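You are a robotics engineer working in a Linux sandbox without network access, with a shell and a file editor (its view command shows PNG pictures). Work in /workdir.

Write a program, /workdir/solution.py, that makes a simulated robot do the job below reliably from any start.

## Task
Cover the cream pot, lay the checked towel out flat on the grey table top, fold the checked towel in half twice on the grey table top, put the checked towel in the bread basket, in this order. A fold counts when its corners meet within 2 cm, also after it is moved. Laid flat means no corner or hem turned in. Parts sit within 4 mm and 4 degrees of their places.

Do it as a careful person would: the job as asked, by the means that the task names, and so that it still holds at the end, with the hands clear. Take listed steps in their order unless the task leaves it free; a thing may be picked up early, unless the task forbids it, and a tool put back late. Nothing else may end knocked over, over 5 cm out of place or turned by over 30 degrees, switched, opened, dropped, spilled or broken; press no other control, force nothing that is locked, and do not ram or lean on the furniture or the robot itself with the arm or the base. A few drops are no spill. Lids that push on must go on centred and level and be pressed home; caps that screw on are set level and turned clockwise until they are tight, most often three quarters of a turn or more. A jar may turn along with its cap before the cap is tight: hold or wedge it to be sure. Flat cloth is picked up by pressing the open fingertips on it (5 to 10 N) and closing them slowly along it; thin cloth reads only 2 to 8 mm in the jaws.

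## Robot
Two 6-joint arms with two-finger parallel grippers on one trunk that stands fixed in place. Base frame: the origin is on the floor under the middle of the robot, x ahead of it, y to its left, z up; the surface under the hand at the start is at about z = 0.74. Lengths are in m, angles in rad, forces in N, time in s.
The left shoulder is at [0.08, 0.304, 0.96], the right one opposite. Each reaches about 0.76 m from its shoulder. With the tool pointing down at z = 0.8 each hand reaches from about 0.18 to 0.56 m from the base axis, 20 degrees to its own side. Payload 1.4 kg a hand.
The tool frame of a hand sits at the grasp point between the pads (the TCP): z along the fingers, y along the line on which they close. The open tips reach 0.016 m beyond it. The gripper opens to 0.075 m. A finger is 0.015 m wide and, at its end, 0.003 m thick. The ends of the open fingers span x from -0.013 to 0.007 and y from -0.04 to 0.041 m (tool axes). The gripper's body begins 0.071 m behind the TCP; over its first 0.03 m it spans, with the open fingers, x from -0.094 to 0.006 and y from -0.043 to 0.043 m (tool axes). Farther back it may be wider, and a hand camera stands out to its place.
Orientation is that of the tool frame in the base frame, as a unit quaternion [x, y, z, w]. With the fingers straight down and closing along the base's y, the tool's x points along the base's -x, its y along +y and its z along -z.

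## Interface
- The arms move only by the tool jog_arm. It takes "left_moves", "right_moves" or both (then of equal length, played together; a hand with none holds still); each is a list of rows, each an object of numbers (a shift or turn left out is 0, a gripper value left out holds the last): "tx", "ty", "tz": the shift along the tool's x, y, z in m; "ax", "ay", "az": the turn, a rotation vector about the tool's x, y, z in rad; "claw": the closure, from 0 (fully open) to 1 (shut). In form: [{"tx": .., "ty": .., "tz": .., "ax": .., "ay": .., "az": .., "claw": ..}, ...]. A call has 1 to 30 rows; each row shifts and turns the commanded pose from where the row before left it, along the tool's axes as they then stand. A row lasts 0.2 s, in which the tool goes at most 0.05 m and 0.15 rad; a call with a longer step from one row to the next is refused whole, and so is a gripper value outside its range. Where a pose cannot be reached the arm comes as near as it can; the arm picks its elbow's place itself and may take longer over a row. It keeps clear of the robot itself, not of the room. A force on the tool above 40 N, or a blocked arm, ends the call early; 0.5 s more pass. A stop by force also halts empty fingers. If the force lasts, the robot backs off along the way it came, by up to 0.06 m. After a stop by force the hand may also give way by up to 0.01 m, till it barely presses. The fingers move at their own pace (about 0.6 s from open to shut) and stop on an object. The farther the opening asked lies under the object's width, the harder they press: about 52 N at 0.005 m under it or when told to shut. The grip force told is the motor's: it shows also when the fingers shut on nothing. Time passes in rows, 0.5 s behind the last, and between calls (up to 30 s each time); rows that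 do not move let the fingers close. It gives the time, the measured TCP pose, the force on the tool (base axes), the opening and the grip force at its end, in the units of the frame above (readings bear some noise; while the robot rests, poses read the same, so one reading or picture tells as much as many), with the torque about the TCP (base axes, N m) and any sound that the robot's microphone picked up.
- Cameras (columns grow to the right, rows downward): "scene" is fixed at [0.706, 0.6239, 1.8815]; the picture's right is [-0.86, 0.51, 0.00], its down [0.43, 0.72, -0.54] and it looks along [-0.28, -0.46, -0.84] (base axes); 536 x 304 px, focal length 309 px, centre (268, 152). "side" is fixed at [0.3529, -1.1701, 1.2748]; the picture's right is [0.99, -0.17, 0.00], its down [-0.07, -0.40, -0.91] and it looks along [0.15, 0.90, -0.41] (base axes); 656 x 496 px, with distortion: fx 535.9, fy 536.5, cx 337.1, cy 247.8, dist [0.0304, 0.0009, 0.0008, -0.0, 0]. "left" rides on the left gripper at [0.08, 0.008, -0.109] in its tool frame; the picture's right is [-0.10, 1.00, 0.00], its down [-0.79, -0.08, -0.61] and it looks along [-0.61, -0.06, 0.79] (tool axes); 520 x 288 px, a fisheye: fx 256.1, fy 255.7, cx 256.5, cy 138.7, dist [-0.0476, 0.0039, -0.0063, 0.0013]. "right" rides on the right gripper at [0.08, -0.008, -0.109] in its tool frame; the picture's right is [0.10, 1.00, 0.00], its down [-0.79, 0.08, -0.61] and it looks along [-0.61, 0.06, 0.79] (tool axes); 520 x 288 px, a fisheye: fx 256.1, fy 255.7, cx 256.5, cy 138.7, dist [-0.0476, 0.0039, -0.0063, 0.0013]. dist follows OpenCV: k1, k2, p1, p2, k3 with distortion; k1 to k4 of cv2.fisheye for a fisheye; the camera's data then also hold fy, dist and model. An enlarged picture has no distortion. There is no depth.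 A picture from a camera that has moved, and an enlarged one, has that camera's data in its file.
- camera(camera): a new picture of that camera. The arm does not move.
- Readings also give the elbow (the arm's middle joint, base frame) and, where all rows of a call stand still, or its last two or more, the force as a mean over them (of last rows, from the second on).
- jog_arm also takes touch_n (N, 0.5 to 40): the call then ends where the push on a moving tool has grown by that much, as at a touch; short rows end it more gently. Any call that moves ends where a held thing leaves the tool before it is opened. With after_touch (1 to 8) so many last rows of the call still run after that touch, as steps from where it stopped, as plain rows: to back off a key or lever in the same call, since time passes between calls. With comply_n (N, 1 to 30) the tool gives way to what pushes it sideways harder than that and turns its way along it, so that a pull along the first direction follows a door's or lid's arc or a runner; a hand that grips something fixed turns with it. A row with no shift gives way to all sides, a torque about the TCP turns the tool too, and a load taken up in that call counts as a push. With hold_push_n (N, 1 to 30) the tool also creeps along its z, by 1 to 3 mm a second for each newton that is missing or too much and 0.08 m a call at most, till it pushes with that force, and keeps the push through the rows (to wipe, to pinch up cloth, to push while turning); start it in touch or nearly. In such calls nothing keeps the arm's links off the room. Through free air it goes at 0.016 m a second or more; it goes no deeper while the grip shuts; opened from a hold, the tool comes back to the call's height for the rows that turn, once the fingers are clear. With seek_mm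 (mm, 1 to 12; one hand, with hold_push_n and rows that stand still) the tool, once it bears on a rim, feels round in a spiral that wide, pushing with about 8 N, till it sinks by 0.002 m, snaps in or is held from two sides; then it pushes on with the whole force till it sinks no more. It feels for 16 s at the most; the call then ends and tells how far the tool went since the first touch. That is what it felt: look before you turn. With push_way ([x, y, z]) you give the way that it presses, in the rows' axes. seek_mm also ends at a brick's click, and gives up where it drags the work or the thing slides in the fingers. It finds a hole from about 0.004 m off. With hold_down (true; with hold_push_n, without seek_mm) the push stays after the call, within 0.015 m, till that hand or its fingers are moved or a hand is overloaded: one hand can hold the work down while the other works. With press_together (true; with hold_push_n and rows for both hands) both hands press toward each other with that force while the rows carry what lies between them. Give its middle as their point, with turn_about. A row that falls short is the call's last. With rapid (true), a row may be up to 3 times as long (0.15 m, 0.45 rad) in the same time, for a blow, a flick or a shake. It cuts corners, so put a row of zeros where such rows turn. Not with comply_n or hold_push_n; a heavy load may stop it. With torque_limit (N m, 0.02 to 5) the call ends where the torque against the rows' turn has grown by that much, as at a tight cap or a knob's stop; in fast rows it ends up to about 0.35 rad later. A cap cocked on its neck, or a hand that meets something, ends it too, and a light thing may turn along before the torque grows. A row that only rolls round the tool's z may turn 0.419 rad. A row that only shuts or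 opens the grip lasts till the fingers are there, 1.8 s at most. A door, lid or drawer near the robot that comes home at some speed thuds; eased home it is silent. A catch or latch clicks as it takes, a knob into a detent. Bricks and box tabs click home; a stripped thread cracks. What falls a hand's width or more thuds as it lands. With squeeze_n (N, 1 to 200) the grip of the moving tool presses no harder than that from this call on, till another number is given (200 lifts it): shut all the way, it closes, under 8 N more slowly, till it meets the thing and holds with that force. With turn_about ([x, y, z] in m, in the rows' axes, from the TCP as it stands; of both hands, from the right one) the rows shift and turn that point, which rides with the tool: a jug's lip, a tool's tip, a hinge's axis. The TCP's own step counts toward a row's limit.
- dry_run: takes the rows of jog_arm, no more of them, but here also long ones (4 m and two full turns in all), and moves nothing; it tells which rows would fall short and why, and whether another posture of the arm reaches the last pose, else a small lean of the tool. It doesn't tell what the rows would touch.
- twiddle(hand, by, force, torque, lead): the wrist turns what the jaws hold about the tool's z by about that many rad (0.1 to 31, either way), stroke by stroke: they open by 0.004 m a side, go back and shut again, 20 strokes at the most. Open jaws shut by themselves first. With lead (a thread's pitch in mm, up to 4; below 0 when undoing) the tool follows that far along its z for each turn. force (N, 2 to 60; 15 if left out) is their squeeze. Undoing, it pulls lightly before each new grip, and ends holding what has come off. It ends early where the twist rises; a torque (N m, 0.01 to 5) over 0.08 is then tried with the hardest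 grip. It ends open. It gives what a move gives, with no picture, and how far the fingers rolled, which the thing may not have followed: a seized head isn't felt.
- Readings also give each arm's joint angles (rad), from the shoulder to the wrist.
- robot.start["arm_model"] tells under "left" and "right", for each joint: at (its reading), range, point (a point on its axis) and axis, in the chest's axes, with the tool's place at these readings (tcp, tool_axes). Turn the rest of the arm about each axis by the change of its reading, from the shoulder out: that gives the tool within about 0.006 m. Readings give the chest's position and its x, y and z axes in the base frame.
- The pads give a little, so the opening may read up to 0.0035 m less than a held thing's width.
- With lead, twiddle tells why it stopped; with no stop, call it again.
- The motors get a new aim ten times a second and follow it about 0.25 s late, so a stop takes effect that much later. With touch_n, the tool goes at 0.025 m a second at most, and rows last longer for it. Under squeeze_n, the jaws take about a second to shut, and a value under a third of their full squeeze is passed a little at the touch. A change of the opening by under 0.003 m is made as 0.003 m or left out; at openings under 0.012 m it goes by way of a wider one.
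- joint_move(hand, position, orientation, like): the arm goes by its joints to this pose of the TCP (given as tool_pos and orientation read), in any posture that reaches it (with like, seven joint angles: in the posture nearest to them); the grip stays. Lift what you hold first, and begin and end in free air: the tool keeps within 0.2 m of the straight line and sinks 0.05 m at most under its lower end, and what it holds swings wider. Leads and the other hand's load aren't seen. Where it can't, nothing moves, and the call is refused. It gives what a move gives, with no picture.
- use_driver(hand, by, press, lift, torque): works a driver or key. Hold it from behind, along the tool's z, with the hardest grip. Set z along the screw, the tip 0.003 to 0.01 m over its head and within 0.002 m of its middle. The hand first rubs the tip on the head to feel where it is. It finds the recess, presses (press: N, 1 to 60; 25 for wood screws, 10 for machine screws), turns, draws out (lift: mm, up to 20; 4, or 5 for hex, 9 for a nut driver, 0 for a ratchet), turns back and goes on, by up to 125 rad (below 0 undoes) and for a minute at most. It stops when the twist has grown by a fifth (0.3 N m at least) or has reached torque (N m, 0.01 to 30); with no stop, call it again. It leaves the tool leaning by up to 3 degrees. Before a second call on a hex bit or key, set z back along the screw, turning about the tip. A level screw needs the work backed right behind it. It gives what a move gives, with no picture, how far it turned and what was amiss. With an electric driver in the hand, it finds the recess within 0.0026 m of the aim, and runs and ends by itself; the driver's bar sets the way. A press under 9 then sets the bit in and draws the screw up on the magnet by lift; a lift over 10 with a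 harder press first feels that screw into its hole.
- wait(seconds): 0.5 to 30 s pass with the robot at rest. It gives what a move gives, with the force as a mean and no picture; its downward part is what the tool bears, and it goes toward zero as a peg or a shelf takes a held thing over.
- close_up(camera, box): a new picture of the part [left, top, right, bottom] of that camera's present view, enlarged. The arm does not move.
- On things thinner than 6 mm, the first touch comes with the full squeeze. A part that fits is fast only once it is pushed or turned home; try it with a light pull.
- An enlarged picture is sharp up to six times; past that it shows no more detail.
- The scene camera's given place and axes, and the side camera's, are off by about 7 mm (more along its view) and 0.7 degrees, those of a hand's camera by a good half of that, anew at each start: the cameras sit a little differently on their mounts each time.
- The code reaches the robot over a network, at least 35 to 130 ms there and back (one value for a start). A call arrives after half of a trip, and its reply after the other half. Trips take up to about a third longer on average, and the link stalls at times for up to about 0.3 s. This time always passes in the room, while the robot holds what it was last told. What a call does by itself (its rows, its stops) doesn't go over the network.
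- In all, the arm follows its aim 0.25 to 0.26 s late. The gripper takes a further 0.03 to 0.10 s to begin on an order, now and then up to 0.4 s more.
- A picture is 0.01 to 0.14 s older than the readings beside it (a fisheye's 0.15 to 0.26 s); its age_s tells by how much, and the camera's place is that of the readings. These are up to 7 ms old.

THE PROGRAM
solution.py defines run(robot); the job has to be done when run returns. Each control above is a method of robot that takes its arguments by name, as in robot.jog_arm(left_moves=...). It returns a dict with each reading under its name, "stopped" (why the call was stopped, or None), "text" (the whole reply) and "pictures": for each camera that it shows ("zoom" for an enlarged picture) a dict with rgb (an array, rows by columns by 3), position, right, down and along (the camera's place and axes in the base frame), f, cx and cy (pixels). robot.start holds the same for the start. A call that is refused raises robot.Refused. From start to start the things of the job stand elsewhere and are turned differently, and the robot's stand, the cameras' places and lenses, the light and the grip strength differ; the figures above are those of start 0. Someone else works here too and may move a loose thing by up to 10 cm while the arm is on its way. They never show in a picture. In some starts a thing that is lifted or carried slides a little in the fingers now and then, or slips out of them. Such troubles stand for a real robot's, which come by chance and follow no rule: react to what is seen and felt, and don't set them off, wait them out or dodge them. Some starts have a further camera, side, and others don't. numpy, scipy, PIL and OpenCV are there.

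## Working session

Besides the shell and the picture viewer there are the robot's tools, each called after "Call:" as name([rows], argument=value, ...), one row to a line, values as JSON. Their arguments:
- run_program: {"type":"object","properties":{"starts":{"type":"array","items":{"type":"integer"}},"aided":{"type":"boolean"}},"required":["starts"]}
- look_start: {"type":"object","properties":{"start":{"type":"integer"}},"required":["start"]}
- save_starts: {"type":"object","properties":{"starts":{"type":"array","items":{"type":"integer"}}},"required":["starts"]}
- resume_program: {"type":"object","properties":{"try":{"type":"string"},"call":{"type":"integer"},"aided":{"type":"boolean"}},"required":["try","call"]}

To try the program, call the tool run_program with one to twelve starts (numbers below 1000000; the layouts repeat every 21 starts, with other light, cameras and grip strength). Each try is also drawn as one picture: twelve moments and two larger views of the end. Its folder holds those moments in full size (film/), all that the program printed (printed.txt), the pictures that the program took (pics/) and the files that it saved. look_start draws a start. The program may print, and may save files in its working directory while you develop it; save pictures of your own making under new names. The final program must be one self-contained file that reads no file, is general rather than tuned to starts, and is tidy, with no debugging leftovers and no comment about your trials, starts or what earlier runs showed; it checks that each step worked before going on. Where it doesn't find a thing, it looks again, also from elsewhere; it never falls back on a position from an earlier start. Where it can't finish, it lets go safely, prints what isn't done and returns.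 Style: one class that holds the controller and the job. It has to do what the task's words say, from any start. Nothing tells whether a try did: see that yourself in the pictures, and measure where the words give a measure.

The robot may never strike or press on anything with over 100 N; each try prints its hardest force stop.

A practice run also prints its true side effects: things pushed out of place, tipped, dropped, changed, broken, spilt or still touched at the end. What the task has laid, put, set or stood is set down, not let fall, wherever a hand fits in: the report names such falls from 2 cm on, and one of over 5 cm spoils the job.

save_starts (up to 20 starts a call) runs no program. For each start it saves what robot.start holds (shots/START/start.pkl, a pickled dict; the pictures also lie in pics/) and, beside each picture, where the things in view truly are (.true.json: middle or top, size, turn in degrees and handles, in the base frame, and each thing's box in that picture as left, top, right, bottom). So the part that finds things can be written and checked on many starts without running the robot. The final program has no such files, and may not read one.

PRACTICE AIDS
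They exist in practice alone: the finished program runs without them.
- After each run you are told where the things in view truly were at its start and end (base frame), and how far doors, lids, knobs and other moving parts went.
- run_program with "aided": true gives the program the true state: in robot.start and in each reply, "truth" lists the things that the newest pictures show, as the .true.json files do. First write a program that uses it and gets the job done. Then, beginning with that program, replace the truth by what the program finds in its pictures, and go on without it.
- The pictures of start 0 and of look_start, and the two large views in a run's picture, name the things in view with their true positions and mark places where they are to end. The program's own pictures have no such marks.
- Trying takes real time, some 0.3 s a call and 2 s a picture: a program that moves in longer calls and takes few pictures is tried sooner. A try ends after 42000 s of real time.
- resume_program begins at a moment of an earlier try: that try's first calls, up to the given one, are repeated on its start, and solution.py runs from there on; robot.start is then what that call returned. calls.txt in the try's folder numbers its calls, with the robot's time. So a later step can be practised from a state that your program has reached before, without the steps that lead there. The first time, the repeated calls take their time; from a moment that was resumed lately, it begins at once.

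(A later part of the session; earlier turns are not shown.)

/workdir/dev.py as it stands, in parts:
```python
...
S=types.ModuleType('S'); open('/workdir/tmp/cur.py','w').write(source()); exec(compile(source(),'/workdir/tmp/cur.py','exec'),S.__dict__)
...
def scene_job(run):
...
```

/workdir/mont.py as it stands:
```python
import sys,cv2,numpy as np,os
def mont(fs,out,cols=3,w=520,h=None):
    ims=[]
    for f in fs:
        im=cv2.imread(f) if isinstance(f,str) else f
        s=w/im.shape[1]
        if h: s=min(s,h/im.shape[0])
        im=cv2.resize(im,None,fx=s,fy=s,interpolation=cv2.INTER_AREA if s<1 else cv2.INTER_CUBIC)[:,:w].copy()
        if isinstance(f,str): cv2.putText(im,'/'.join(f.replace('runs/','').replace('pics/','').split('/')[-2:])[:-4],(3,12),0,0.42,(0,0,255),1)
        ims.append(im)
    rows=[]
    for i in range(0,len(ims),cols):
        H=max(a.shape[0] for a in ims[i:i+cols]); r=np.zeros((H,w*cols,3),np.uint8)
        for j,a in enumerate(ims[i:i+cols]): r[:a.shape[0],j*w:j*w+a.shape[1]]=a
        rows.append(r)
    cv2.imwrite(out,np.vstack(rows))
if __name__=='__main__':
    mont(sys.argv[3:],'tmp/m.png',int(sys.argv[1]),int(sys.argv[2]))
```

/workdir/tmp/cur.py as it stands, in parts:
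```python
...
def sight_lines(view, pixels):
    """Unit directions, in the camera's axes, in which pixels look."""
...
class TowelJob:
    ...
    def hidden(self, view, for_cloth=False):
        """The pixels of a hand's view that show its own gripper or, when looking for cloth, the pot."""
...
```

```bash
cd /workdir; cat dev.py; cat tmp/rounds.py tmp/p4.py tmp/z.py; nproc; free -g
```

```text
"""offline helpers"""
import glob,pickle,json,sys,os,types,numpy as np,cv2
from mont import mont
np.set_printoptions(precision=4,suppress=True,linewidth=200)
def source(): return ''.join(open(f).read() for f in sorted(glob.glob('/workdir/src/[0-9]*.py')))
S=types.ModuleType('S'); open('/workdir/tmp/cur.py','w').write(source()); exec(compile(source(),'/workdir/tmp/cur.py','exec'),S.__dict__)
def log(run):
    L=pickle.load(open(f'/workdir/runs/{run}/log.pkl','rb'))
    for n,k,r in L:
        for p in r.get('pictures',{}).values():
            if isinstance(p['rgb'],bytes): p['rgb']=cv2.imdecode(np.frombuffer(p['rgb'],np.uint8),1)[...,::-1].copy()
    return L
def job(start): return S.TowelJob(types.SimpleNamespace(start=start,Refused=ValueError))
def truth(s):
    th={}
    for f in glob.glob(f'/workdir/shots/{s%21}/pics/*.true.json')+glob.glob(f'/workdir/shots/{s%21+21}/pics/*.true.json'):
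        for t in json.load(open(f))['things']: th[t['name']]=t
    return th
def rect(c,size,yaw,z):
    a=np.radians(yaw); R=np.array([[np.cos(a),-np.sin(a)],[np.sin(a),np.cos(a)]])
    C=np.array([[-1,-1],[1,-1],[1,1],[-1,1],[-1,-1]])*np.array(size[:2])/2@R.T+c[:2]
    P=np.vstack([np.linspace(C[i],C[i+1],40) for i in range(4)]); return np.c_[P,np.full(len(P),z)]
def draw(v,pts=(),k=1,col=(0,0,255),r=1,im=None):
    if im is None: im=cv2.resize(v['rgb'][...,::-1],None,fx=k,fy=k,interpolation=cv2.INTER_CUBIC).copy()
    for P in pts:
        for u in S.project(v,np.reshape(P,(-1,3))):
            if abs(u).max()<1e4: cv2.circle(im,(int((u[0]+.5)*k),int((u[1]+.5)*k)),r,col,-1)
    return im
def outlines(th):
    a=np.linspace(0,6.3,40); c=th['sour cream pot']['centre']; T=th['grey table top']; B=th['basket']; Sb=th['serving board']
    return np.c_[c[0]+.037*np.cos(a),c[1]+.037*np.sin(a),a*0+.803],rect(T['top'],T['size'],T['yaw'],.74),rect(B['top'],[.235,.305],B['yaw']+90,.785),rect(Sb['centre'],Sb['size'],Sb['yaw'],.748)
def replay(run):
    """job with calibration and all views {call: view}"""
    L=log(run); J=job(L[0][2]); V={}
    for i,(n,k,r) in enumerate(L):
        if 'left_tool_pos' in r: J.state=r
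        if n in('camera','close_up'): V[i]=J.view_of(k['camera'],r['pictures'].get('zoom') or r['pictures'][k['camera']])
    f=f'/workdir/runs/{run}/cal.pkl'
    if os.path.exists(f): J.joint_error,J.base_error,J.mount=pickle.load(open(f,'rb'))
    else:
        J.calibrate([v for v in V.values() if v['camera'] in S.HANDS and v.get('model')=='fisheye'][:12 if run<'014' else 16]); pickle.dump((J.joint_error,J.base_error,J.mount),open(f,'wb'))
    for v in V.values():
        if v['camera'] in S.HANDS: J.locate(v)
    return J,V,L
def heat(x,lo,hi): return cv2.applyColorMap(np.clip((np.nan_to_num(x,nan=lo)-lo)/(hi-lo)*255,0,255).astype(np.uint8),cv2.COLORMAP_JET)
def show_towel(t,k=2,pts=(),box=None,dots=()):
    im=np.clip(np.exp(t.colours)*140,0,255).astype(np.uint8)[...,::-1]*t.seen[...,None]
    c=t.points.mean(0); lo,hi=(np.array([c[0]-.23,c[1]-.33]),np.array([c[0]+.23,c[1]+.33])) if box is None else map(np.array,box)
    i0=np.maximum(((lo-S.GRID[0,0])/S.CELL).astype(int),0); i1=((hi-S.GRID[0,0])/S.CELL).astype(int)
    cut=lambda a:cv2.resize(a[i0[0]:i1[0],i0[1]:i1[1]],None,fx=k,fy=k,interpolation=cv2.INTER_LINEAR)
    im=cut(im.astype(np.uint8)).copy(); m=cut(t.mask.astype(np.uint8)*255)>127; im[m^S.ndimage.binary_erosion(m)]=(0,255,255)
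    px=lambda p:tuple((((np.array(p[:2])-S.GRID[0,0])/S.CELL-i0+.5)*k).astype(int)[::-1].tolist())
    for c in t.corners: cv2.circle(im,px(c.tip),4,(0,0,255),1); cv2.line(im,px(c.tip),px(c.tip+c.inward*.025),(0,0,255),2)
    for p in pts: cv2.drawMarker(im,px(p),(0,255,0),cv2.MARKER_TILTED_CROSS,9,2)
    for p in dots: cv2.circle(im,px(p),4,(255,0,255),-1)
    return im[::-1,::-1].copy()
def scene_job(run):
    J,V,L=replay(run); th={}
    for n,k,r in L:
        for t in r.get('truth',[]): th.setdefault(t['name'],t)
    T=th['grey table top']; J.table_middle=np.array(T['top'][:2]); J.table_turn=np.radians(T['yaw']+90); J.note=lambda *a:None
    J.pot=np.r_[J.spot(.05,.305),.803,0,0]; J.lid=J.pot.copy(); J.board_edge=.003
    B=th['basket']; J.basket=np.r_[B['top'][:2],np.radians(B['yaw']+90)]; J.centre=np.clip(J.on_table(np.array([.4,0]))[1],0.26,0.345)
    a=J.basket[2]-J.table_turn; J.basket_edge=J.on_table(J.basket)[1]+abs(np.sin(a))*0.15+np.cos(a)*0.1175
    return J,V,L
def corners_at(L,i):
    for n,k,r in L[i::-1]:
        for t in r.get('truth',[]):
            if t['name']=='checked towel': return np.array(t['own_corners'])
    return []
def towel_at(J,V,L,i,**k):
    """map from the hand views that end at or just before call i"""
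    j=max(q for q in V if q<=i and V[q]['camera'] in S.HANDS); hv=lambda q:q in V and V[q]['camera'] in S.HANDS; vs=[V[j]]+([V[q] for q in (j-1,j-3,j-4) if hv(q)] if hv(j-1) else [])
    t=J.towel_in(vs); return t,corners_at(L,j)
def label(im,s): cv2.putText(im,s,(3,14),0,0.5,(0,255,0),1); return im
import re,sys,glob
run=sys.argv[1]
for f in sorted(glob.glob(f'runs/{run}_start*/out.txt'),key=lambda f:int(re.search(r'start(\d+)',f)[1])):
    s=re.search(r'start(\d+)',f)[1]
    if sys.argv[2:] and s not in sys.argv[2:]: continue
    o=[]; op=None
    for l in open(f):
        l=re.sub(r'np\.float\d+\(([^)]*)\)',r'\1',l).replace('np.','').strip(); m=re.match(r'\[(\d+) (\d+)s \d+r\]\s+(.*)',l)
        if not m: continue
        c,t,x=m.groups()
        if x.startswith('layout'): o.append(x)
        if x.startswith('towel'): op=x.split()[-2]
        if x.startswith('flat?'): o.append(f'={op}@{c}')
        if x.startswith('ROUND'): o.append('\n    '+('H' if '[(' in x else '-'))
        if x.startswith('LAY'): w=x.split(); o.append(f"{w[2]} {'A' if w[4]=='1' else 'T'}{'f' if w[6]=='1' and w[4]=='1' else 's'} y{w[8]} {w[10][0]} ({c})")
        if x.startswith(('TROUBLE','RECOVER','NOT','FLAT','GAP')): o.append(f'[{c}] '+x[:90])
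    print(s,*o)
import sys; sys.path.insert(0,'.')
from dev import *
ims=[]; cols=int(sys.argv[2])
for a in sys.argv[3:]:
    s,ii=a.split(':'); J,V,L=scene_job(f'{sys.argv[1]}_start{s}')
    for i in ii.split(','):
        try:
            t,C=towel_at(J,V,L,int(i)); ims.append(label(show_towel(t,pts=C),f'{s}:{i} a={t.area:.2f}'))
        except RuntimeError as e: print(s,i,e)
mont(ims,'tmp/m.png',cols,1560//cols)
"""raw pictures: z.py RUN COLS s:calls (a call means the latest picture at or before it)"""
import sys; sys.path.insert(0,'.')
from dev import *
ims=[]; cols=int(sys.argv[2])
for a in sys.argv[3:]:
    s,ii=a.split(':'); L=log(f'{sys.argv[1]}_start{s}')
    for i in map(int,ii.split(',')):
        j=max(q for q in range(1,i+1) if L[q][0] in('camera','close_up')); P=L[j][2]['pictures']; p=P.get('zoom') or P[L[j][1]['camera']]
        im=p['rgb'][...,::-1].copy(); ims.append(label(im,f"{s}:{j} {L[j][1]['camera']}"))
os.path.exists('tmp/m.png') and os.remove('tmp/m.png'); mont(ims,'tmp/m.png',cols,1560//cols)
2
               total        used        free      shared  buff/cache   available
Mem:               3           0           3           0           0           3
Swap:              0           0           0
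```

View /workdir/start0/pics/000_scene.png

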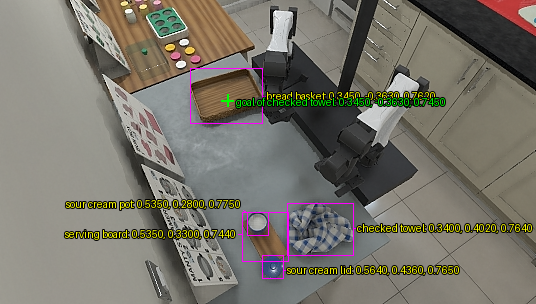

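```bash
cd /workdir && python3 tmp/rounds.py 016; cat tmp/chain.py | head -60; ls runs/016_start43
```

```text
42 layout 0 0 (0, 0) =0.23@73 
    - 0.561 Af y0.60 N (113) =0.5@126 
    H 0.561 Af y-0.15 F (162) =0.51@175 
    H 0.434 Ts y0.60 F (194) [200] TROUBLE a move fell short (out of reach) [205] RECOVER a move fell short (out of reach)
43 layout 1 1 (-1, -1) =0.2@71 
    - 0.549 Af y0.60 N (112) =0.35@125 
    - 0.577 Af y-0.15 N (149) =0.52@161 
    H 0.445 As y0.60 F (189) =0.96@202 [202] FLAT [224] GAP 1 [[-4.0, -1.0, -3.0], [-6.0, -1.0, -1.0]] [248] GAP 2 [[66.0, 74.0, -4.0], [-28.0, 19.0, 0.0], [24.0, -32.0, -3.0], [70.0, 87.0, -1.0]] [266] GAP 3 [[118.0, -246.0, -18.0], [6.0, 18.0, -5.0], [-4.0, 5.0, 1.0], [116.0, -269.0, -14.0]
44 layout 2 2 (-1, 0) =0.19@72 
    - 0.546 Af y-0.15 N (111) =0.42@124 
    - 0.567 As y0.60 N (148) =0.54@161 
    - 0.582 Af y-0.15 N (185) =0.59@198 
    - 0.435 Af y0.60 N (223) =0.63@236 
    H 0.436 As y-0.15 T (256) =0.57@269
46 layout 4 3 (0, 0) =0.19@70 
    - 0.390 Af y-0.15 N (111) =0.33@124 
    - 0.578 Af y0.60 N (148) =0.54@161 
    - 0.568 Af y-0.15 N (184) =0.53@197 
    - 0.449 Af y0.60 N (220) =0.32@233 
    - 0.537 Af y-0.15 N (255) =0.41@268
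47 layout 5 4 (-1, -1) [37] TROUBLE lid the lid is not where it was [63] TROUBLE lid the lid is not where it was [89] TROUBLE lid the lid is not where it was [115] TROUBLE lid the lid is not where it was [130] NOT COVERED the lid does not sit on the pot =0.23@139 
    - 0.571 Af y0.60 N (179) =0.57@192 
    H [213] TROUBLE the jaws do not catch the corner =0.57@225 
    - [247] TROUBLE a move fell short (stopped in row 4 (left hand): the held thing left the tool; the =0.38@264 
    - 0.596 Af y-0.15 N (304) =0.33@317 
    - 0.575 Af y0.60 N (358) =0.55@371
48 layout 6 5 (-1, 0) =0.21@71 
    - 0.554 Af y0.60 N (112) =0.44@125 
    - 0.552 As y-0.15 N (167) =0.45@180 
    - 0.506 Af y0.60 N (205) =0.51@218 
    H 0.416 Af y-0.15 F (237) =0.65@250 
    - 0.555 As y0.60 N (274) [275] TROUBLE a move fell short (stopped in row 3 (left hand): the held thing left the tool; the =0.24@292
49 layout 7 6 (0, 0) =0.21@73 
    - 0.583 As y-0.15 N (111) =0.57@124 
    H 0.428 Ts y0.60 F (144) =0.78@157 
    H 0.433 Af y-0.15 T (175) =0.82@188 
    H 0.450 Ts y0.60 F (208) =0.84@221 
    H 0.429 Ts y-0.15 F (241) =0.74@254 
    H 0.452 Af y0.60 T (273) =0.77@286
51 layout 9 7 (-1, -1) =0.21@75 
    - 0.572 Af y-0.15 N (114) =0.57@127 
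    H 0.428 Af y0.60 F (147) =0.8@160 
    H 0.426 As y-0.15 F (179) =0.82@192 
    H 0.425 Af y0.60 F (211) =0.85@224 
    H 0.452 Af y-0.15 F (243) =0.85@256 
    H 0.428 As y0.60 F (275) =0.81@288
54 layout 12 8 (-1, 0) =0.21@71 
    - 0.579 Af y0.60 N (111) =0.5@124 
    H 0.512 Af y-0.15 F (161) =0.52@174 
    H 0.433 Ts y0.60 F (192) =0.68@205 
    H 0.427 Ts y-0.15 F (224) =0.65@237 
    H [248] TROUBLE the towel lies out of reach =0.69@260 
    H 0.441 Af y-0.15 T (279) =0.87@292
55 layout 13 9 (0, 0) [49] TROUBLE lid the pot is not where it was =0.23@97 
    - 0.474 Af y0.60 N (120) =0.47@133 
    - 0.555 Af y-0.15 N (174) =0.5@187 
    H 0.456 Af y0.60 F (206) =0.77@219 
    H 0.435 Af y-0.15 F (237) =0.84@250 
    H 0.400 Af y0.60 F (276) =0.68@289 
    H 0.397 Af y-0.15 F (307) =0.74@320
57 layout 15 10 (-1, -1) =0.21@71 
    - 0.563 Af y-0.15 N (110) =0.53@123 
    - 0.473 Af y0.60 N (166) =0.54@179 
    - [183] TROUBLE a move fell short (out of reach) =0.54@194 
    - [198] TROUBLE a move fell short (out of reach) =0.54@209 
    - 0.581 Af y-0.15 N (250) =0.5@263
58 layout 16 11 (-1, 0) =0.21@73 
    - 0.561 Af y-0.15 N (114) =0.59@127 
    - 0.580 As y0.60 N (149) =0.57@162 
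    H 0.444 Af y-0.15 F (180) =0.81@193 
    H 0.442 Af y0.60 T (212) =0.87@225 
    H 0.415 As y-0.15 F (244) =0.82@257
import numpy as np, cv2
def lagged(rows,model,dt,extra=0.6):
    P=np.vstack([[0,0],np.cumsum(rows,0)]); t=np.arange(0,len(rows)*.2+extra,dt); tk=np.arange(len(P))*.2
    d,t1,t2=model; u=np.c_[np.interp(t-d,tk,P[:,0]),np.interp(t-d,tk,P[:,1])]
    for tau in (t1,t2):
        if tau:
            y=np.zeros(2); o=[]
            for q in u: y=y+(q-y)*dt/tau; o.append(y)
            u=np.array(o)
    return u
def sim(rows,h0,model,L=.31,n=10,mu=.6,damp=.5,dt=.001,edge=-9):
    u=lagged(rows,model,dt)+[0,h0]; l=L/n
    X=u[0]+np.outer(np.arange(n+1),[0,-l]); V=np.zeros_like(X); w=np.r_[0,np.ones(n-1),2]; first=None; frames=[]
    for i,q in enumerate(u):
        V[:,1]-=9.81*dt; V*=1-damp*dt; Y=X+V*dt; Y[0]=q
        for it in range(12):
            for par in (0,1):
                a=np.arange(par,n,2); d=Y[a+1]-Y[a]; m=np.hypot(*d.T)[:,None]; c=d*(1-l/m)/(w[a]+w[a+1])[:,None]
                Y[a]+=c*w[a,None]; Y[a+1]-=c*w[a+1,None]
        pen=np.where(Y[:,0]>edge,np.maximum(-Y[:,1],0),0); Y[:,1]+=pen; s=Y[:,0]-X[:,0]; Y[:,0]-=np.sign(s)*np.minimum(abs(s),mu*pen)
        V=(Y-X)/dt; X=Y
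        if first is None and pen[-1]>0: d=X[-3]-X[-1]; first=(i*dt,X[-1,0],np.degrees(np.arctan2(d[0],d[1])),X[0].copy(),V[-1].copy())
        if i%100==0: frames.append(X.copy())
    return first,X,frames
MODELS=[(.05,.2,0),(.1,.075,.075),(.2,.05,0)]
def show(sets,f='tmp/m.png'):
    R=[]
    for rows,h0 in sets:
        ims=[]
        for m in MODELS:
            first,X,F=sim(np.array(rows),h0,m); im=np.full((260,520,3),255,np.uint8); px=lambda P:(np.c_[330+P[:,0]*600,240-P[:,1]*600]).astype(np.int32)
            cv2.line(im,(0,240),(520,240),(0,0,0))
            for k,P in enumerate(F): cv2.polylines(im,[px(P)],False,(255-k*10,60,k*10),1)
            print(m,'t %.2f land %.3f tilt %.0f'%first[:3],'hand',first[3].round(3),'v',first[4].round(2),'minx %.3f'%min(P[:,0].min() for P in F),'end tip %.3f hand %.3f span %.3f'%(X[-1,0],X[0,0],X[0,0]-X[-1,0])); ims.append(im)
        R.append(np.hstack(ims)); print()
    cv2.imwrite(f,np.vstack(R))
if __name__=='__main__':
    S=[]
    for v in (.05,.075,.1):
        S.append(([(-v,0),(-v,0),(v,-.06),(v*.8,-.09),(.03,-.07),(.02,-.06),(.01,-.03)],.345))
    S.append(([(-.06,0),(-.06,0),(0,-.02),(.06,-.09),(.05,-.09),(.03,-.06),(.02,-.05)],.345))
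    show(S)
cal.pkl
calls.txt
film
film.png
log.pkl
out.txt
pics
printed.txt
solution.py
```

```bash
cd /workdir && for s in 1 2 4 5 6 7 9 12 13 15 16 0; do echo "== $s"; grep -E "towel \[|FLAT|GAP|TROUBLE|LAY|walk|WALK|apart" runs/015_start$s/out.txt 2>/dev/null | sed -E 's/towel \[\[.*\]\]/open/; s/ [0-9]+r\]/]/; s/np.float64//g' | awk '{printf "%s | ", $0}' | cut -c1-900; echo; done; sed -n '/def lay_flat/,$p' src_015/40_towel.py | head -70
```

```text
== 1
[37 52s] TROUBLE lid the lid is not where it was | [48 66s] TROUBLE lid the lid is not where it was | [59 81s] TROUBLE lid the lid is not where it was | [72 97s] TROUBLE lid the lid is not where it was | [83 111s] TROUBLE lid the lid is not where it was | [94 124s] TROUBLE lid the lid is not where it was | [107 140s] TROUBLE lid the lid is not where it was | [120 156s] TROUBLE lid the lid is not where it was | [156 217s]  open 0.2 0.89 | [156 217s] TROUBLE the jaws do not catch the corner | [157 217s]  open 0.2 0.89 | [179 261s]  open 0.1 0.905 | [179 261s] TROUBLE the jaws do not catch the corner | [180 261s]  open 0.1 0.905 | [214 313s] TROUBLE the towel has slipped from the jaws | [215 313s]  open 0.18 0.815 | [232 349s]  open 0.24 0.885 | [232 349s] TROUBLE the jaws do not catch the corner | [233 349s]  open 0.24 0.885 | [255 393s]  open 0.14 0.908 | [255 393s] TROUBLE the jaws do no

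== 2
[81 123s]  open 0.25 0.922 | [94 148s]  open 0.15 1.234 | [100 159s] shot walk right | [101 159s]  open 0.21 0.856 | [115 189s]  open 0.16 1.206 | [121 200s] shot walk right | [122 200s]  open 0.21 0.855 | [122 200s] TROUBLE no corner of the towel shows | [123 200s]  open 0.21 0.855 | [144 245s] TROUBLE the towel is not in view | [145 245s]  open 0.18 0.892 | [167 292s]  open 0.32 0.88 | [187 328s]  open 0.16 1.159 | [193 338s] shot walk left | [194 338s]  open 0.29 0.8 | [206 368s]  open 0.13 1.117 | [214 382s]  open 0.79 0.765 | [235 420s]  open 0.12 1.119 | [243 431s]  open 0.79 0.773 | [249 440s]  open 0.7 0.78 | [251 442s]  open 0.16 0.939 | [253 445s]  open 0.16 0.951 | [255 449s]  open 0.54 0.787 | [262 456s]  open 0.57 0.766 | [262 456s]  open 0.57 0.766 | [262 456s] GAP 1 [[-1.0, 17.0, -1.0], [-101.0, 17.0, 3.0]] | [270 474s]  open 0.49 0.793 | [272 476s]  open 0.07 1.007 | [274

== 4
[80 120s] TROUBLE the towel is not in view | [81 120s]  open 0.22 0.916 | [102 162s] TROUBLE the towel is not in view | [103 162s]  open 0.08 0.928 | [125 206s]  open 0.19 0.887 | [138 230s]  open 0.13 1.244 | [144 241s] shot walk right | [145 241s]  open 0.23 0.812 | [157 267s]  open 0.14 1.106 | [163 281s] shot walk right | [164 281s]  open 0.37 0.811 | [176 308s]  open 0.11 1.122 | [184 322s]  open 0.9 0.766 | [206 363s]  open 0.13 1.121 | [214 377s]  open 0.93 0.759 | [235 415s]  open 0.12 1.119 | [243 428s]  open 0.95 0.757 | [250 441s]  open 0.85 0.774 | [252 443s]  open 0.12 0.925 | [254 445s]  open 0.12 0.938 | [256 449s]  open 0.49 0.782 | [263 456s]  open 0.51 0.757 | [263 456s]  open 0.51 0.757 | [263 456s] GAP 1 [[-11.0, 11.0, -1.0], [5.0, 25.0, 0.0]] | [271 470s]  open 0.46 0.779 | [279 483s]  open 0.39 0.793 | [281 486s]  open 0.07 1.022 | [283 488s]  open 0.07 1.041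 | [285

== 5
[82 118s]  open 0.27 0.905 | [95 142s]  open 0.14 1.239 | [101 153s] shot walk left | [102 153s]  open 0.25 0.809 | [115 179s]  open 0.16 1.164 | [121 194s] shot walk left | [122 194s]  open 0.33 0.793 | [134 220s]  open 0.17 1.115 | [140 234s] shot walk left | [141 234s]  open 0.46 0.79 | [153 256s]  open 0.14 1.094 | [159 270s] shot walk left | [160 270s]  open 0.36 0.791 | [185 303s] TROUBLE the jaws do not catch the corner | [186 303s]  open 0.36 0.823 | [208 346s]  open 0.25 0.87 | [221 374s]  open 0.18 1.142 | [227 384s] shot walk right | [228 384s]  open 0.43 0.808 | [247 416s]  open 0.16 1.085 | [253 426s] shot walk left | [254 426s]  open 0.37 0.795 | [268 453s]  open 0.12 1.223 | [274 467s] shot walk left | [275 467s]  open 0.41 0.795 | [287 492s]  open 0.19 1.082 | [293 506s] shot walk left | [294 506s]  open 0.31 0.797 | [307 534s]  open 0.11 1.113 | [315 548s]  open 0.81 0.7

== 6
[82 117s]  open 0.32 0.89 | [94 140s]  open 0.2 1.218 | [100 150s] shot walk left | [101 150s]  open 0.13 0.79 | [101 150s] TROUBLE no corner of the towel shows | [102 150s]  open 0.13 0.79 |     self.walk(anchor, apart) |   File "solution.py", line 1056, in walk | 

== 7
[80 116s]  open 0.3 0.913 | [100 156s]  open 0.17 1.229 | [106 167s] shot walk left | [107 167s]  open 0.29 0.801 | [120 192s]  open 0.1 1.126 | [128 206s]  open 0.98 0.749 | [128 206s] FLAT | [134 215s]  open 0.8 0.786 | [136 216s]  open 0.11 0.941 | [138 219s]  open 0.08 0.956 | [140 223s]  open 0.46 0.791 | [147 229s]  open 0.51 0.755 | [147 229s]  open 0.51 0.755 | [147 229s] GAP 1 [[2.0, 2.0, -4.0], [-4.0, 1.0, -2.0]] | [154 245s]  open 0.45 0.776 | [162 259s]  open 0.39 0.797 | [164 261s]  open 0.06 1.024 | [166 264s]  open 0.07 1.047 | [168 269s]  open 0.24 0.806 | [174 275s]  open 0.26 0.778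 | [174 275s]  open 0.26 0.778 | [174 275s] GAP 2 [[4.0, 31.0, 0.0], [-14.0, 8.0, -1.0], [27.0, -13.0, 0.0], [-9.0, 36.0, 1.0]] | [182 290s]  open 0.06 1.005 | [184 295s]  open 0.07 1.013 | [186 299s]  open 0.2 0.821 | [190 305s]  open 0.24 0.781 | [190 305s] GAP 3 [[44.0, -14.0, 0.0], [-20.0,

== 9
[85 122s]  open 0.21 0.891 | [97 148s]  open 0.11 1.251 | [98 151s] TROUBLE a move fell short (out of reach) | [99 151s]  open 0.15 1.064 | [122 195s]  open 0.23 0.879 | [135 219s]  open 0.15 1.255 | [136 223s] TROUBLE a move fell short (out of reach) | [137 223s]  open 0.17 0.998 | [163 271s]  open 0.25 0.892 | [178 303s]  open 0.15 1.262 | [184 314s] shot walk right | [185 314s]  open 0.18 0.836 | [185 314s] TROUBLE no corner of the towel shows | [186 314s]  open 0.18 0.836 | [208 361s]  open 0.23 0.911 | [221 390s]  open 0.17 1.223 | [227 403s] shot walk right | [228 403s]  open 0.28 0.853 | [228 403s] TROUBLE no corner of the towel shows | [229 403s]  open 0.28 0.853 | [252 452s]  open 0.18 0.925 | [266 482s]  open 0.16 1.21 | [272 493s] shot walk right | [273 493s]  open 0.28 0.85 | [285 519s]  open 0.17 1.209 | [291 530s] shot walk right | [292 530s]  open 0.28 0.851 | [292 530s] T

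== 12
[79 118s]  open 0.3 0.899 | [99 150s]  open 0.2 1.251 | [105 161s] shot walk right | [106 161s]  open 0.28 0.836 | [130 192s] TROUBLE the jaws do not catch the corner | [131 192s]  open 0.27 0.867 | [153 237s]  open 0.24 0.918 | [165 264s]  open 0.13 1.262 | [171 275s] shot walk right | [172 275s]  open 0.19 0.854 | [172 275s] TROUBLE no corner of the towel shows | [173 275s]  open 0.19 0.854 | [195 319s]  open 0.28 0.898 | [207 342s]  open 0.17 1.257 | [213 354s] shot walk right | [214 354s]  open 0.22 0.835 | [237 388s] TROUBLE the jaws do not catch the corner | [238 388s]  open 0.22 0.864 | [260 439s]  open 0.24 0.891 | [273 467s]  open 0.14 1.21 | [279 478s] shot walk left | [280 478s]  open 0.3 0.814 | [293 506s]  open 0.14 1.189 | [299 520s] shot walk left | [300 520s]  open 0.27 0.811 | [313 543s]  open 0.13 1.214 | [319 561s] shot walk left | [320 561s]  open 0.23 0.812 | [331 58

== 13

== 15
[47 64s] TROUBLE lid the pot is not where it was | [71 95s] TROUBLE lid the pot is not where it was | [97 127s] TROUBLE lid the pot is not where it was | [120 156s] TROUBLE lid the pot is not where it was | [144 186s] TROUBLE lid the pot is not where it was | [170 218s] TROUBLE lid the pot is not where it was | [196 250s] TROUBLE lid the pot is not where it was | [220 280s] TROUBLE lid the pot is not where it was | [250 334s]  open 0.21 0.807 | [254 341s] TROUBLE a move fell short (stopped in row 3 (right hand): the arm was blocked (hand on the other arm); the commanded pose is now the measured one) | [255 341s]  open 0.21 0.807 | [278 388s]  open 0.25 0.893 | [290 411s]  open 0.13 1.256 | [296 422s] shot walk right | [297 422s]  open 0.22 0.83 | [297 422s] TROUBLE no corner of the towel shows | [298 422s]  open 0.22 0.83 | [320 466s]  open 0.27 0.802 | [326 474s] TROUBLE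 a move fell sho

== 16
[83 119s]  open 0.26 0.894 | [96 143s]  open 0.12 1.184 | [102 153s] shot walk left | [103 153s]  open 0.29 0.803 | [124 186s]  open 0.11 1.219 | [130 200s] shot walk left | [131 200s]  open 0.52 0.804 | [137 208s] TROUBLE a move fell short (out of reach) | [138 208s]  open 0.52 0.828 |     self.walk(anchor, apart) |   File "solution.py", line 1055, in walk | 

== 0
[80 117s]  open 0.34 0.901 | [93 143s]  open 0.13 1.25 | [99 154s] shot walk right | [100 154s]  open 0.21 0.843 | [124 185s] TROUBLE the jaws do not catch the corner | [125 185s]  open 0.22 0.871 | [147 233s]  open 0.21 0.905 | [160 258s]  open 0.14 1.25 | [166 269s] shot walk right | [167 269s]  open 0.19 0.838 | [167 269s] TROUBLE no corner of the towel shows | [168 269s]  open 0.19 0.838 | [189 313s] TROUBLE the towel is not in view | [190 313s]  open 0.16 0.92 | [211 358s] TROUBLE the towel is not in view | [212 358s]  open 0.14 0.931 | [234 404s] TROUBLE the towel is not in view | [235 404s]  open 0.15 0.919 | 
```

```bash
cd /workdir && OMP_NUM_THREADS=1 python3 tmp/p4.py 016 4 49:157,188,254,286 54:260,292 58:193,225 51:160,192,224,256
```

```text
(no output)
```

View /workdir/tmp/m.png

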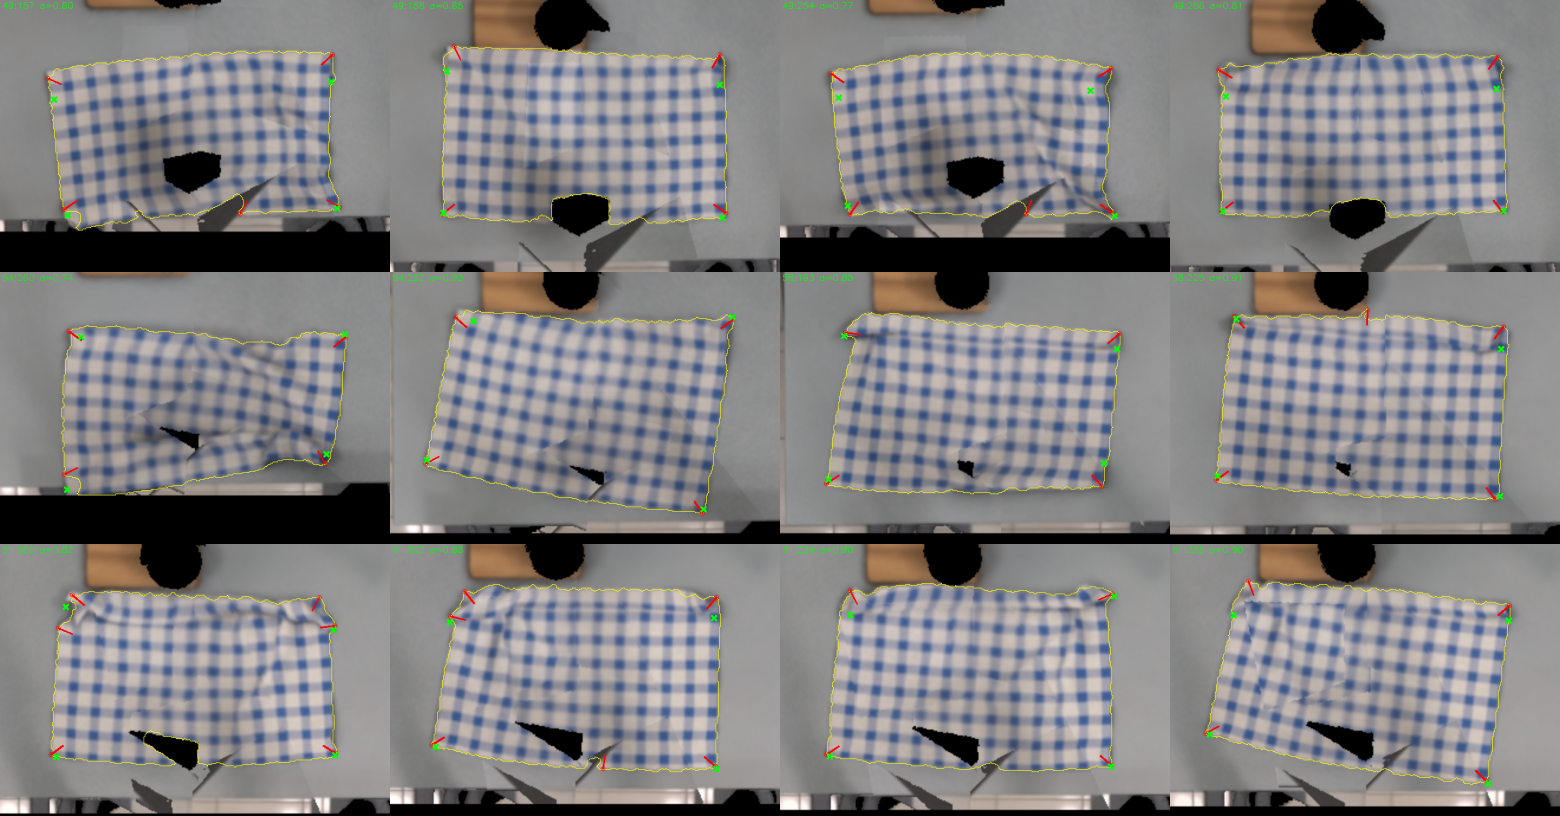

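```bash
cd /workdir && grep -nE "shot2|GAP|pinched" runs/016_start43/out.txt | tail -22 | cut -c1-150; OMP_NUM_THREADS=1 python3 tmp/z.py 016 4 43:233,235,237,239,257,259,261,266; grep -E "hanging" -A1 runs/016_start49/out.txt | grep towel | cut -c1-220
```

```text
54:[134 210s 953r] pinched {'left': 0.0022}
58:[147 236s 1100r] pinched {'right': 0.0022}
70:[169 270s 1252r] pinched {'right': 0.0}
72:[177 281s 1289r] pinched {'right': 0.0013}
74:[186 295s 1372r] pinched {'left': 0.0022}
89:[207 332s 1556r] pinched {'left': 0.0029, 'right': 0.0026}
90:[207 332s 1556r] shot2 ridge
92:[209 334s 1568r] shot2 lifted
94:[211 337s 1584r] shot2 hangs
96:[213 341s 1613r] shot2 down
104:[224 349s 1644r] GAP 1 [[-4.0, -1.0, -3.0], [-6.0, -1.0, -1.0]]
105:[231 364s 1693r] pinched {'right': 0.0032}
106:[231 364s 1693r] shot2 ridge
108:[233 366s 1709r] shot2 lifted
110:[235 369s 1730r] shot2 hangs
112:[237 375s 1768r] shot2 down
119:[248 385s 1811r] GAP 2 [[66.0, 74.0, -4.0], [-28.0, 19.0, 0.0], [24.0, -32.0, -3.0], [70.0, 87.0, -1.0]]
120:[255 400s 1857r] pinched {'right': 0.0042}
121:[256 403s 1876r] shot2 lifted
123:[258 408s 1909r] shot2 hangs
125:[260 414s 1950r] shot2 down
130:[266 420s 1976r] GAP 3 [[118.0, -246.0, -18.0], [6.0, 18.0, -5.0], [-4.0, 5.0, 1.0], [116.0, -269.0, -14.0]]
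[113 167s 758r]  towel [[0.298, -0.052, 0.819], [0.273, 0.342, 1.064], [0.303, 0.139, 0.808], [0.278, -0.251, 1.063]] 0.18 1.069
[146 219s 994r]  towel [[0.494, -0.185, 1.112], [0.514, 0.257, 1.116], [0.501, 0.269, 0.839], [0.495, -0.182, 0.845]] 0.12 1.14
[177 275s 1252r]  towel [[0.503, -0.203, 0.882], [0.491, 0.257, 0.863], [0.472, 0.278, 1.065], [0.475, -0.156, 1.096]] 0.14 1.126
[210 330s 1541r]  towel [[0.498, -0.19, 1.106], [0.532, 0.25, 1.086], [0.501, 0.264, 0.803], [0.53, -0.191, 0.828]] 0.11 1.113
[243 381s 1799r]  towel [[0.501, -0.192, 1.119], [0.532, 0.27, 1.099], [0.514, 0.276, 0.833], [0.544, -0.166, 0.845]] 0.09 1.126
[275 434s 2039r]  towel [[0.5, -0.19, 0.867], [0.466, 0.279, 0.881], [0.483, 0.283, 1.066], [0.472, -0.168, 1.082]] 0.16 1.114
```

View /workdir/tmp/m.png

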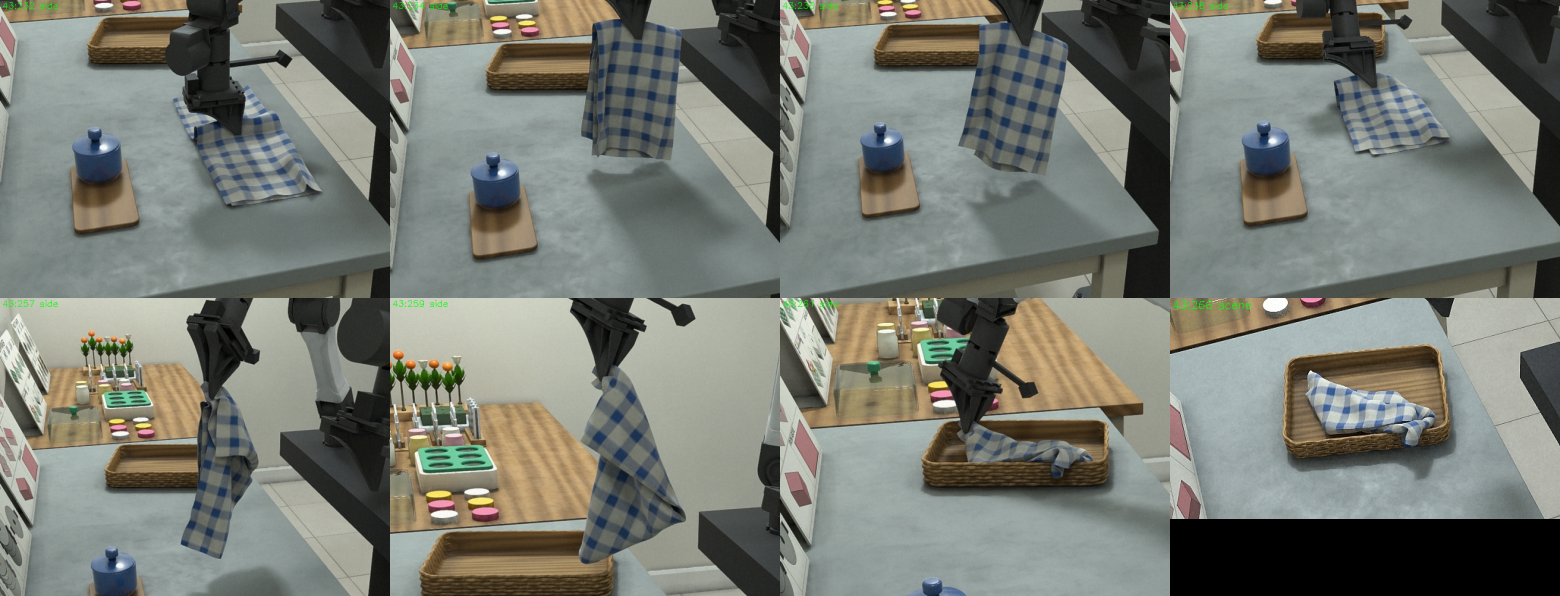

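```bash
cd /workdir
OMP_NUM_THREADS=1 python3 - <<'E'
from dev import *
J,V,L=scene_job('016_start43')
ims=[]
for i in (219,220,222,223):
    v=V[i]; H,W=v['rgb'].shape[:2]; pos,ax=v['tool']
    d=S.sight_lines(v,[[W/2,0],[W/2,H],[0,H/2],[W,H/2],[W/2,H/2]])@v['axes'].T@ax
    print(i,v['camera'],W,H,v['f'],v['cx'],v['cy'],np.degrees(np.arctan2(-d[:,0],d[:,2])).round(),np.degrees(np.arcsin(d[:,1])).round(),v['position'])
    im=v['rgb'][...,::-1].copy(); m=J.hidden(v,True)>0; im[m^S.ndimage.binary_erosion(m,iterations=2)]=(0,0,255); ims.append(im)
mont(ims,'tmp/m.png',4,390)
E
```

```text
219 left 520 520 271.2 251.2 326.2 [-12.  74.  20.  29.  24.] [  2.  -4. -44.  41.  -1.] [0.3565 0.3457 1.1806]
220 right 520 520 271.2 251.2 326.2 [-13.  73.  29.  19.  24.] [ -0.   7. -40.  46.   4.] [ 0.3336 -0.3462  1.1833]
222 left 520 520 271.2 251.2 326.2 [-12.  74.  20.  29.  24.] [  2.  -4. -44.  41.  -1.] [0.3734 0.4015 1.1425]
223 right 520 520 271.2 251.2 326.2 [-13.  73.  29.  19.  24.] [ -0.   7. -40.  46.   4.] [ 0.3464 -0.4095  1.1534]
```

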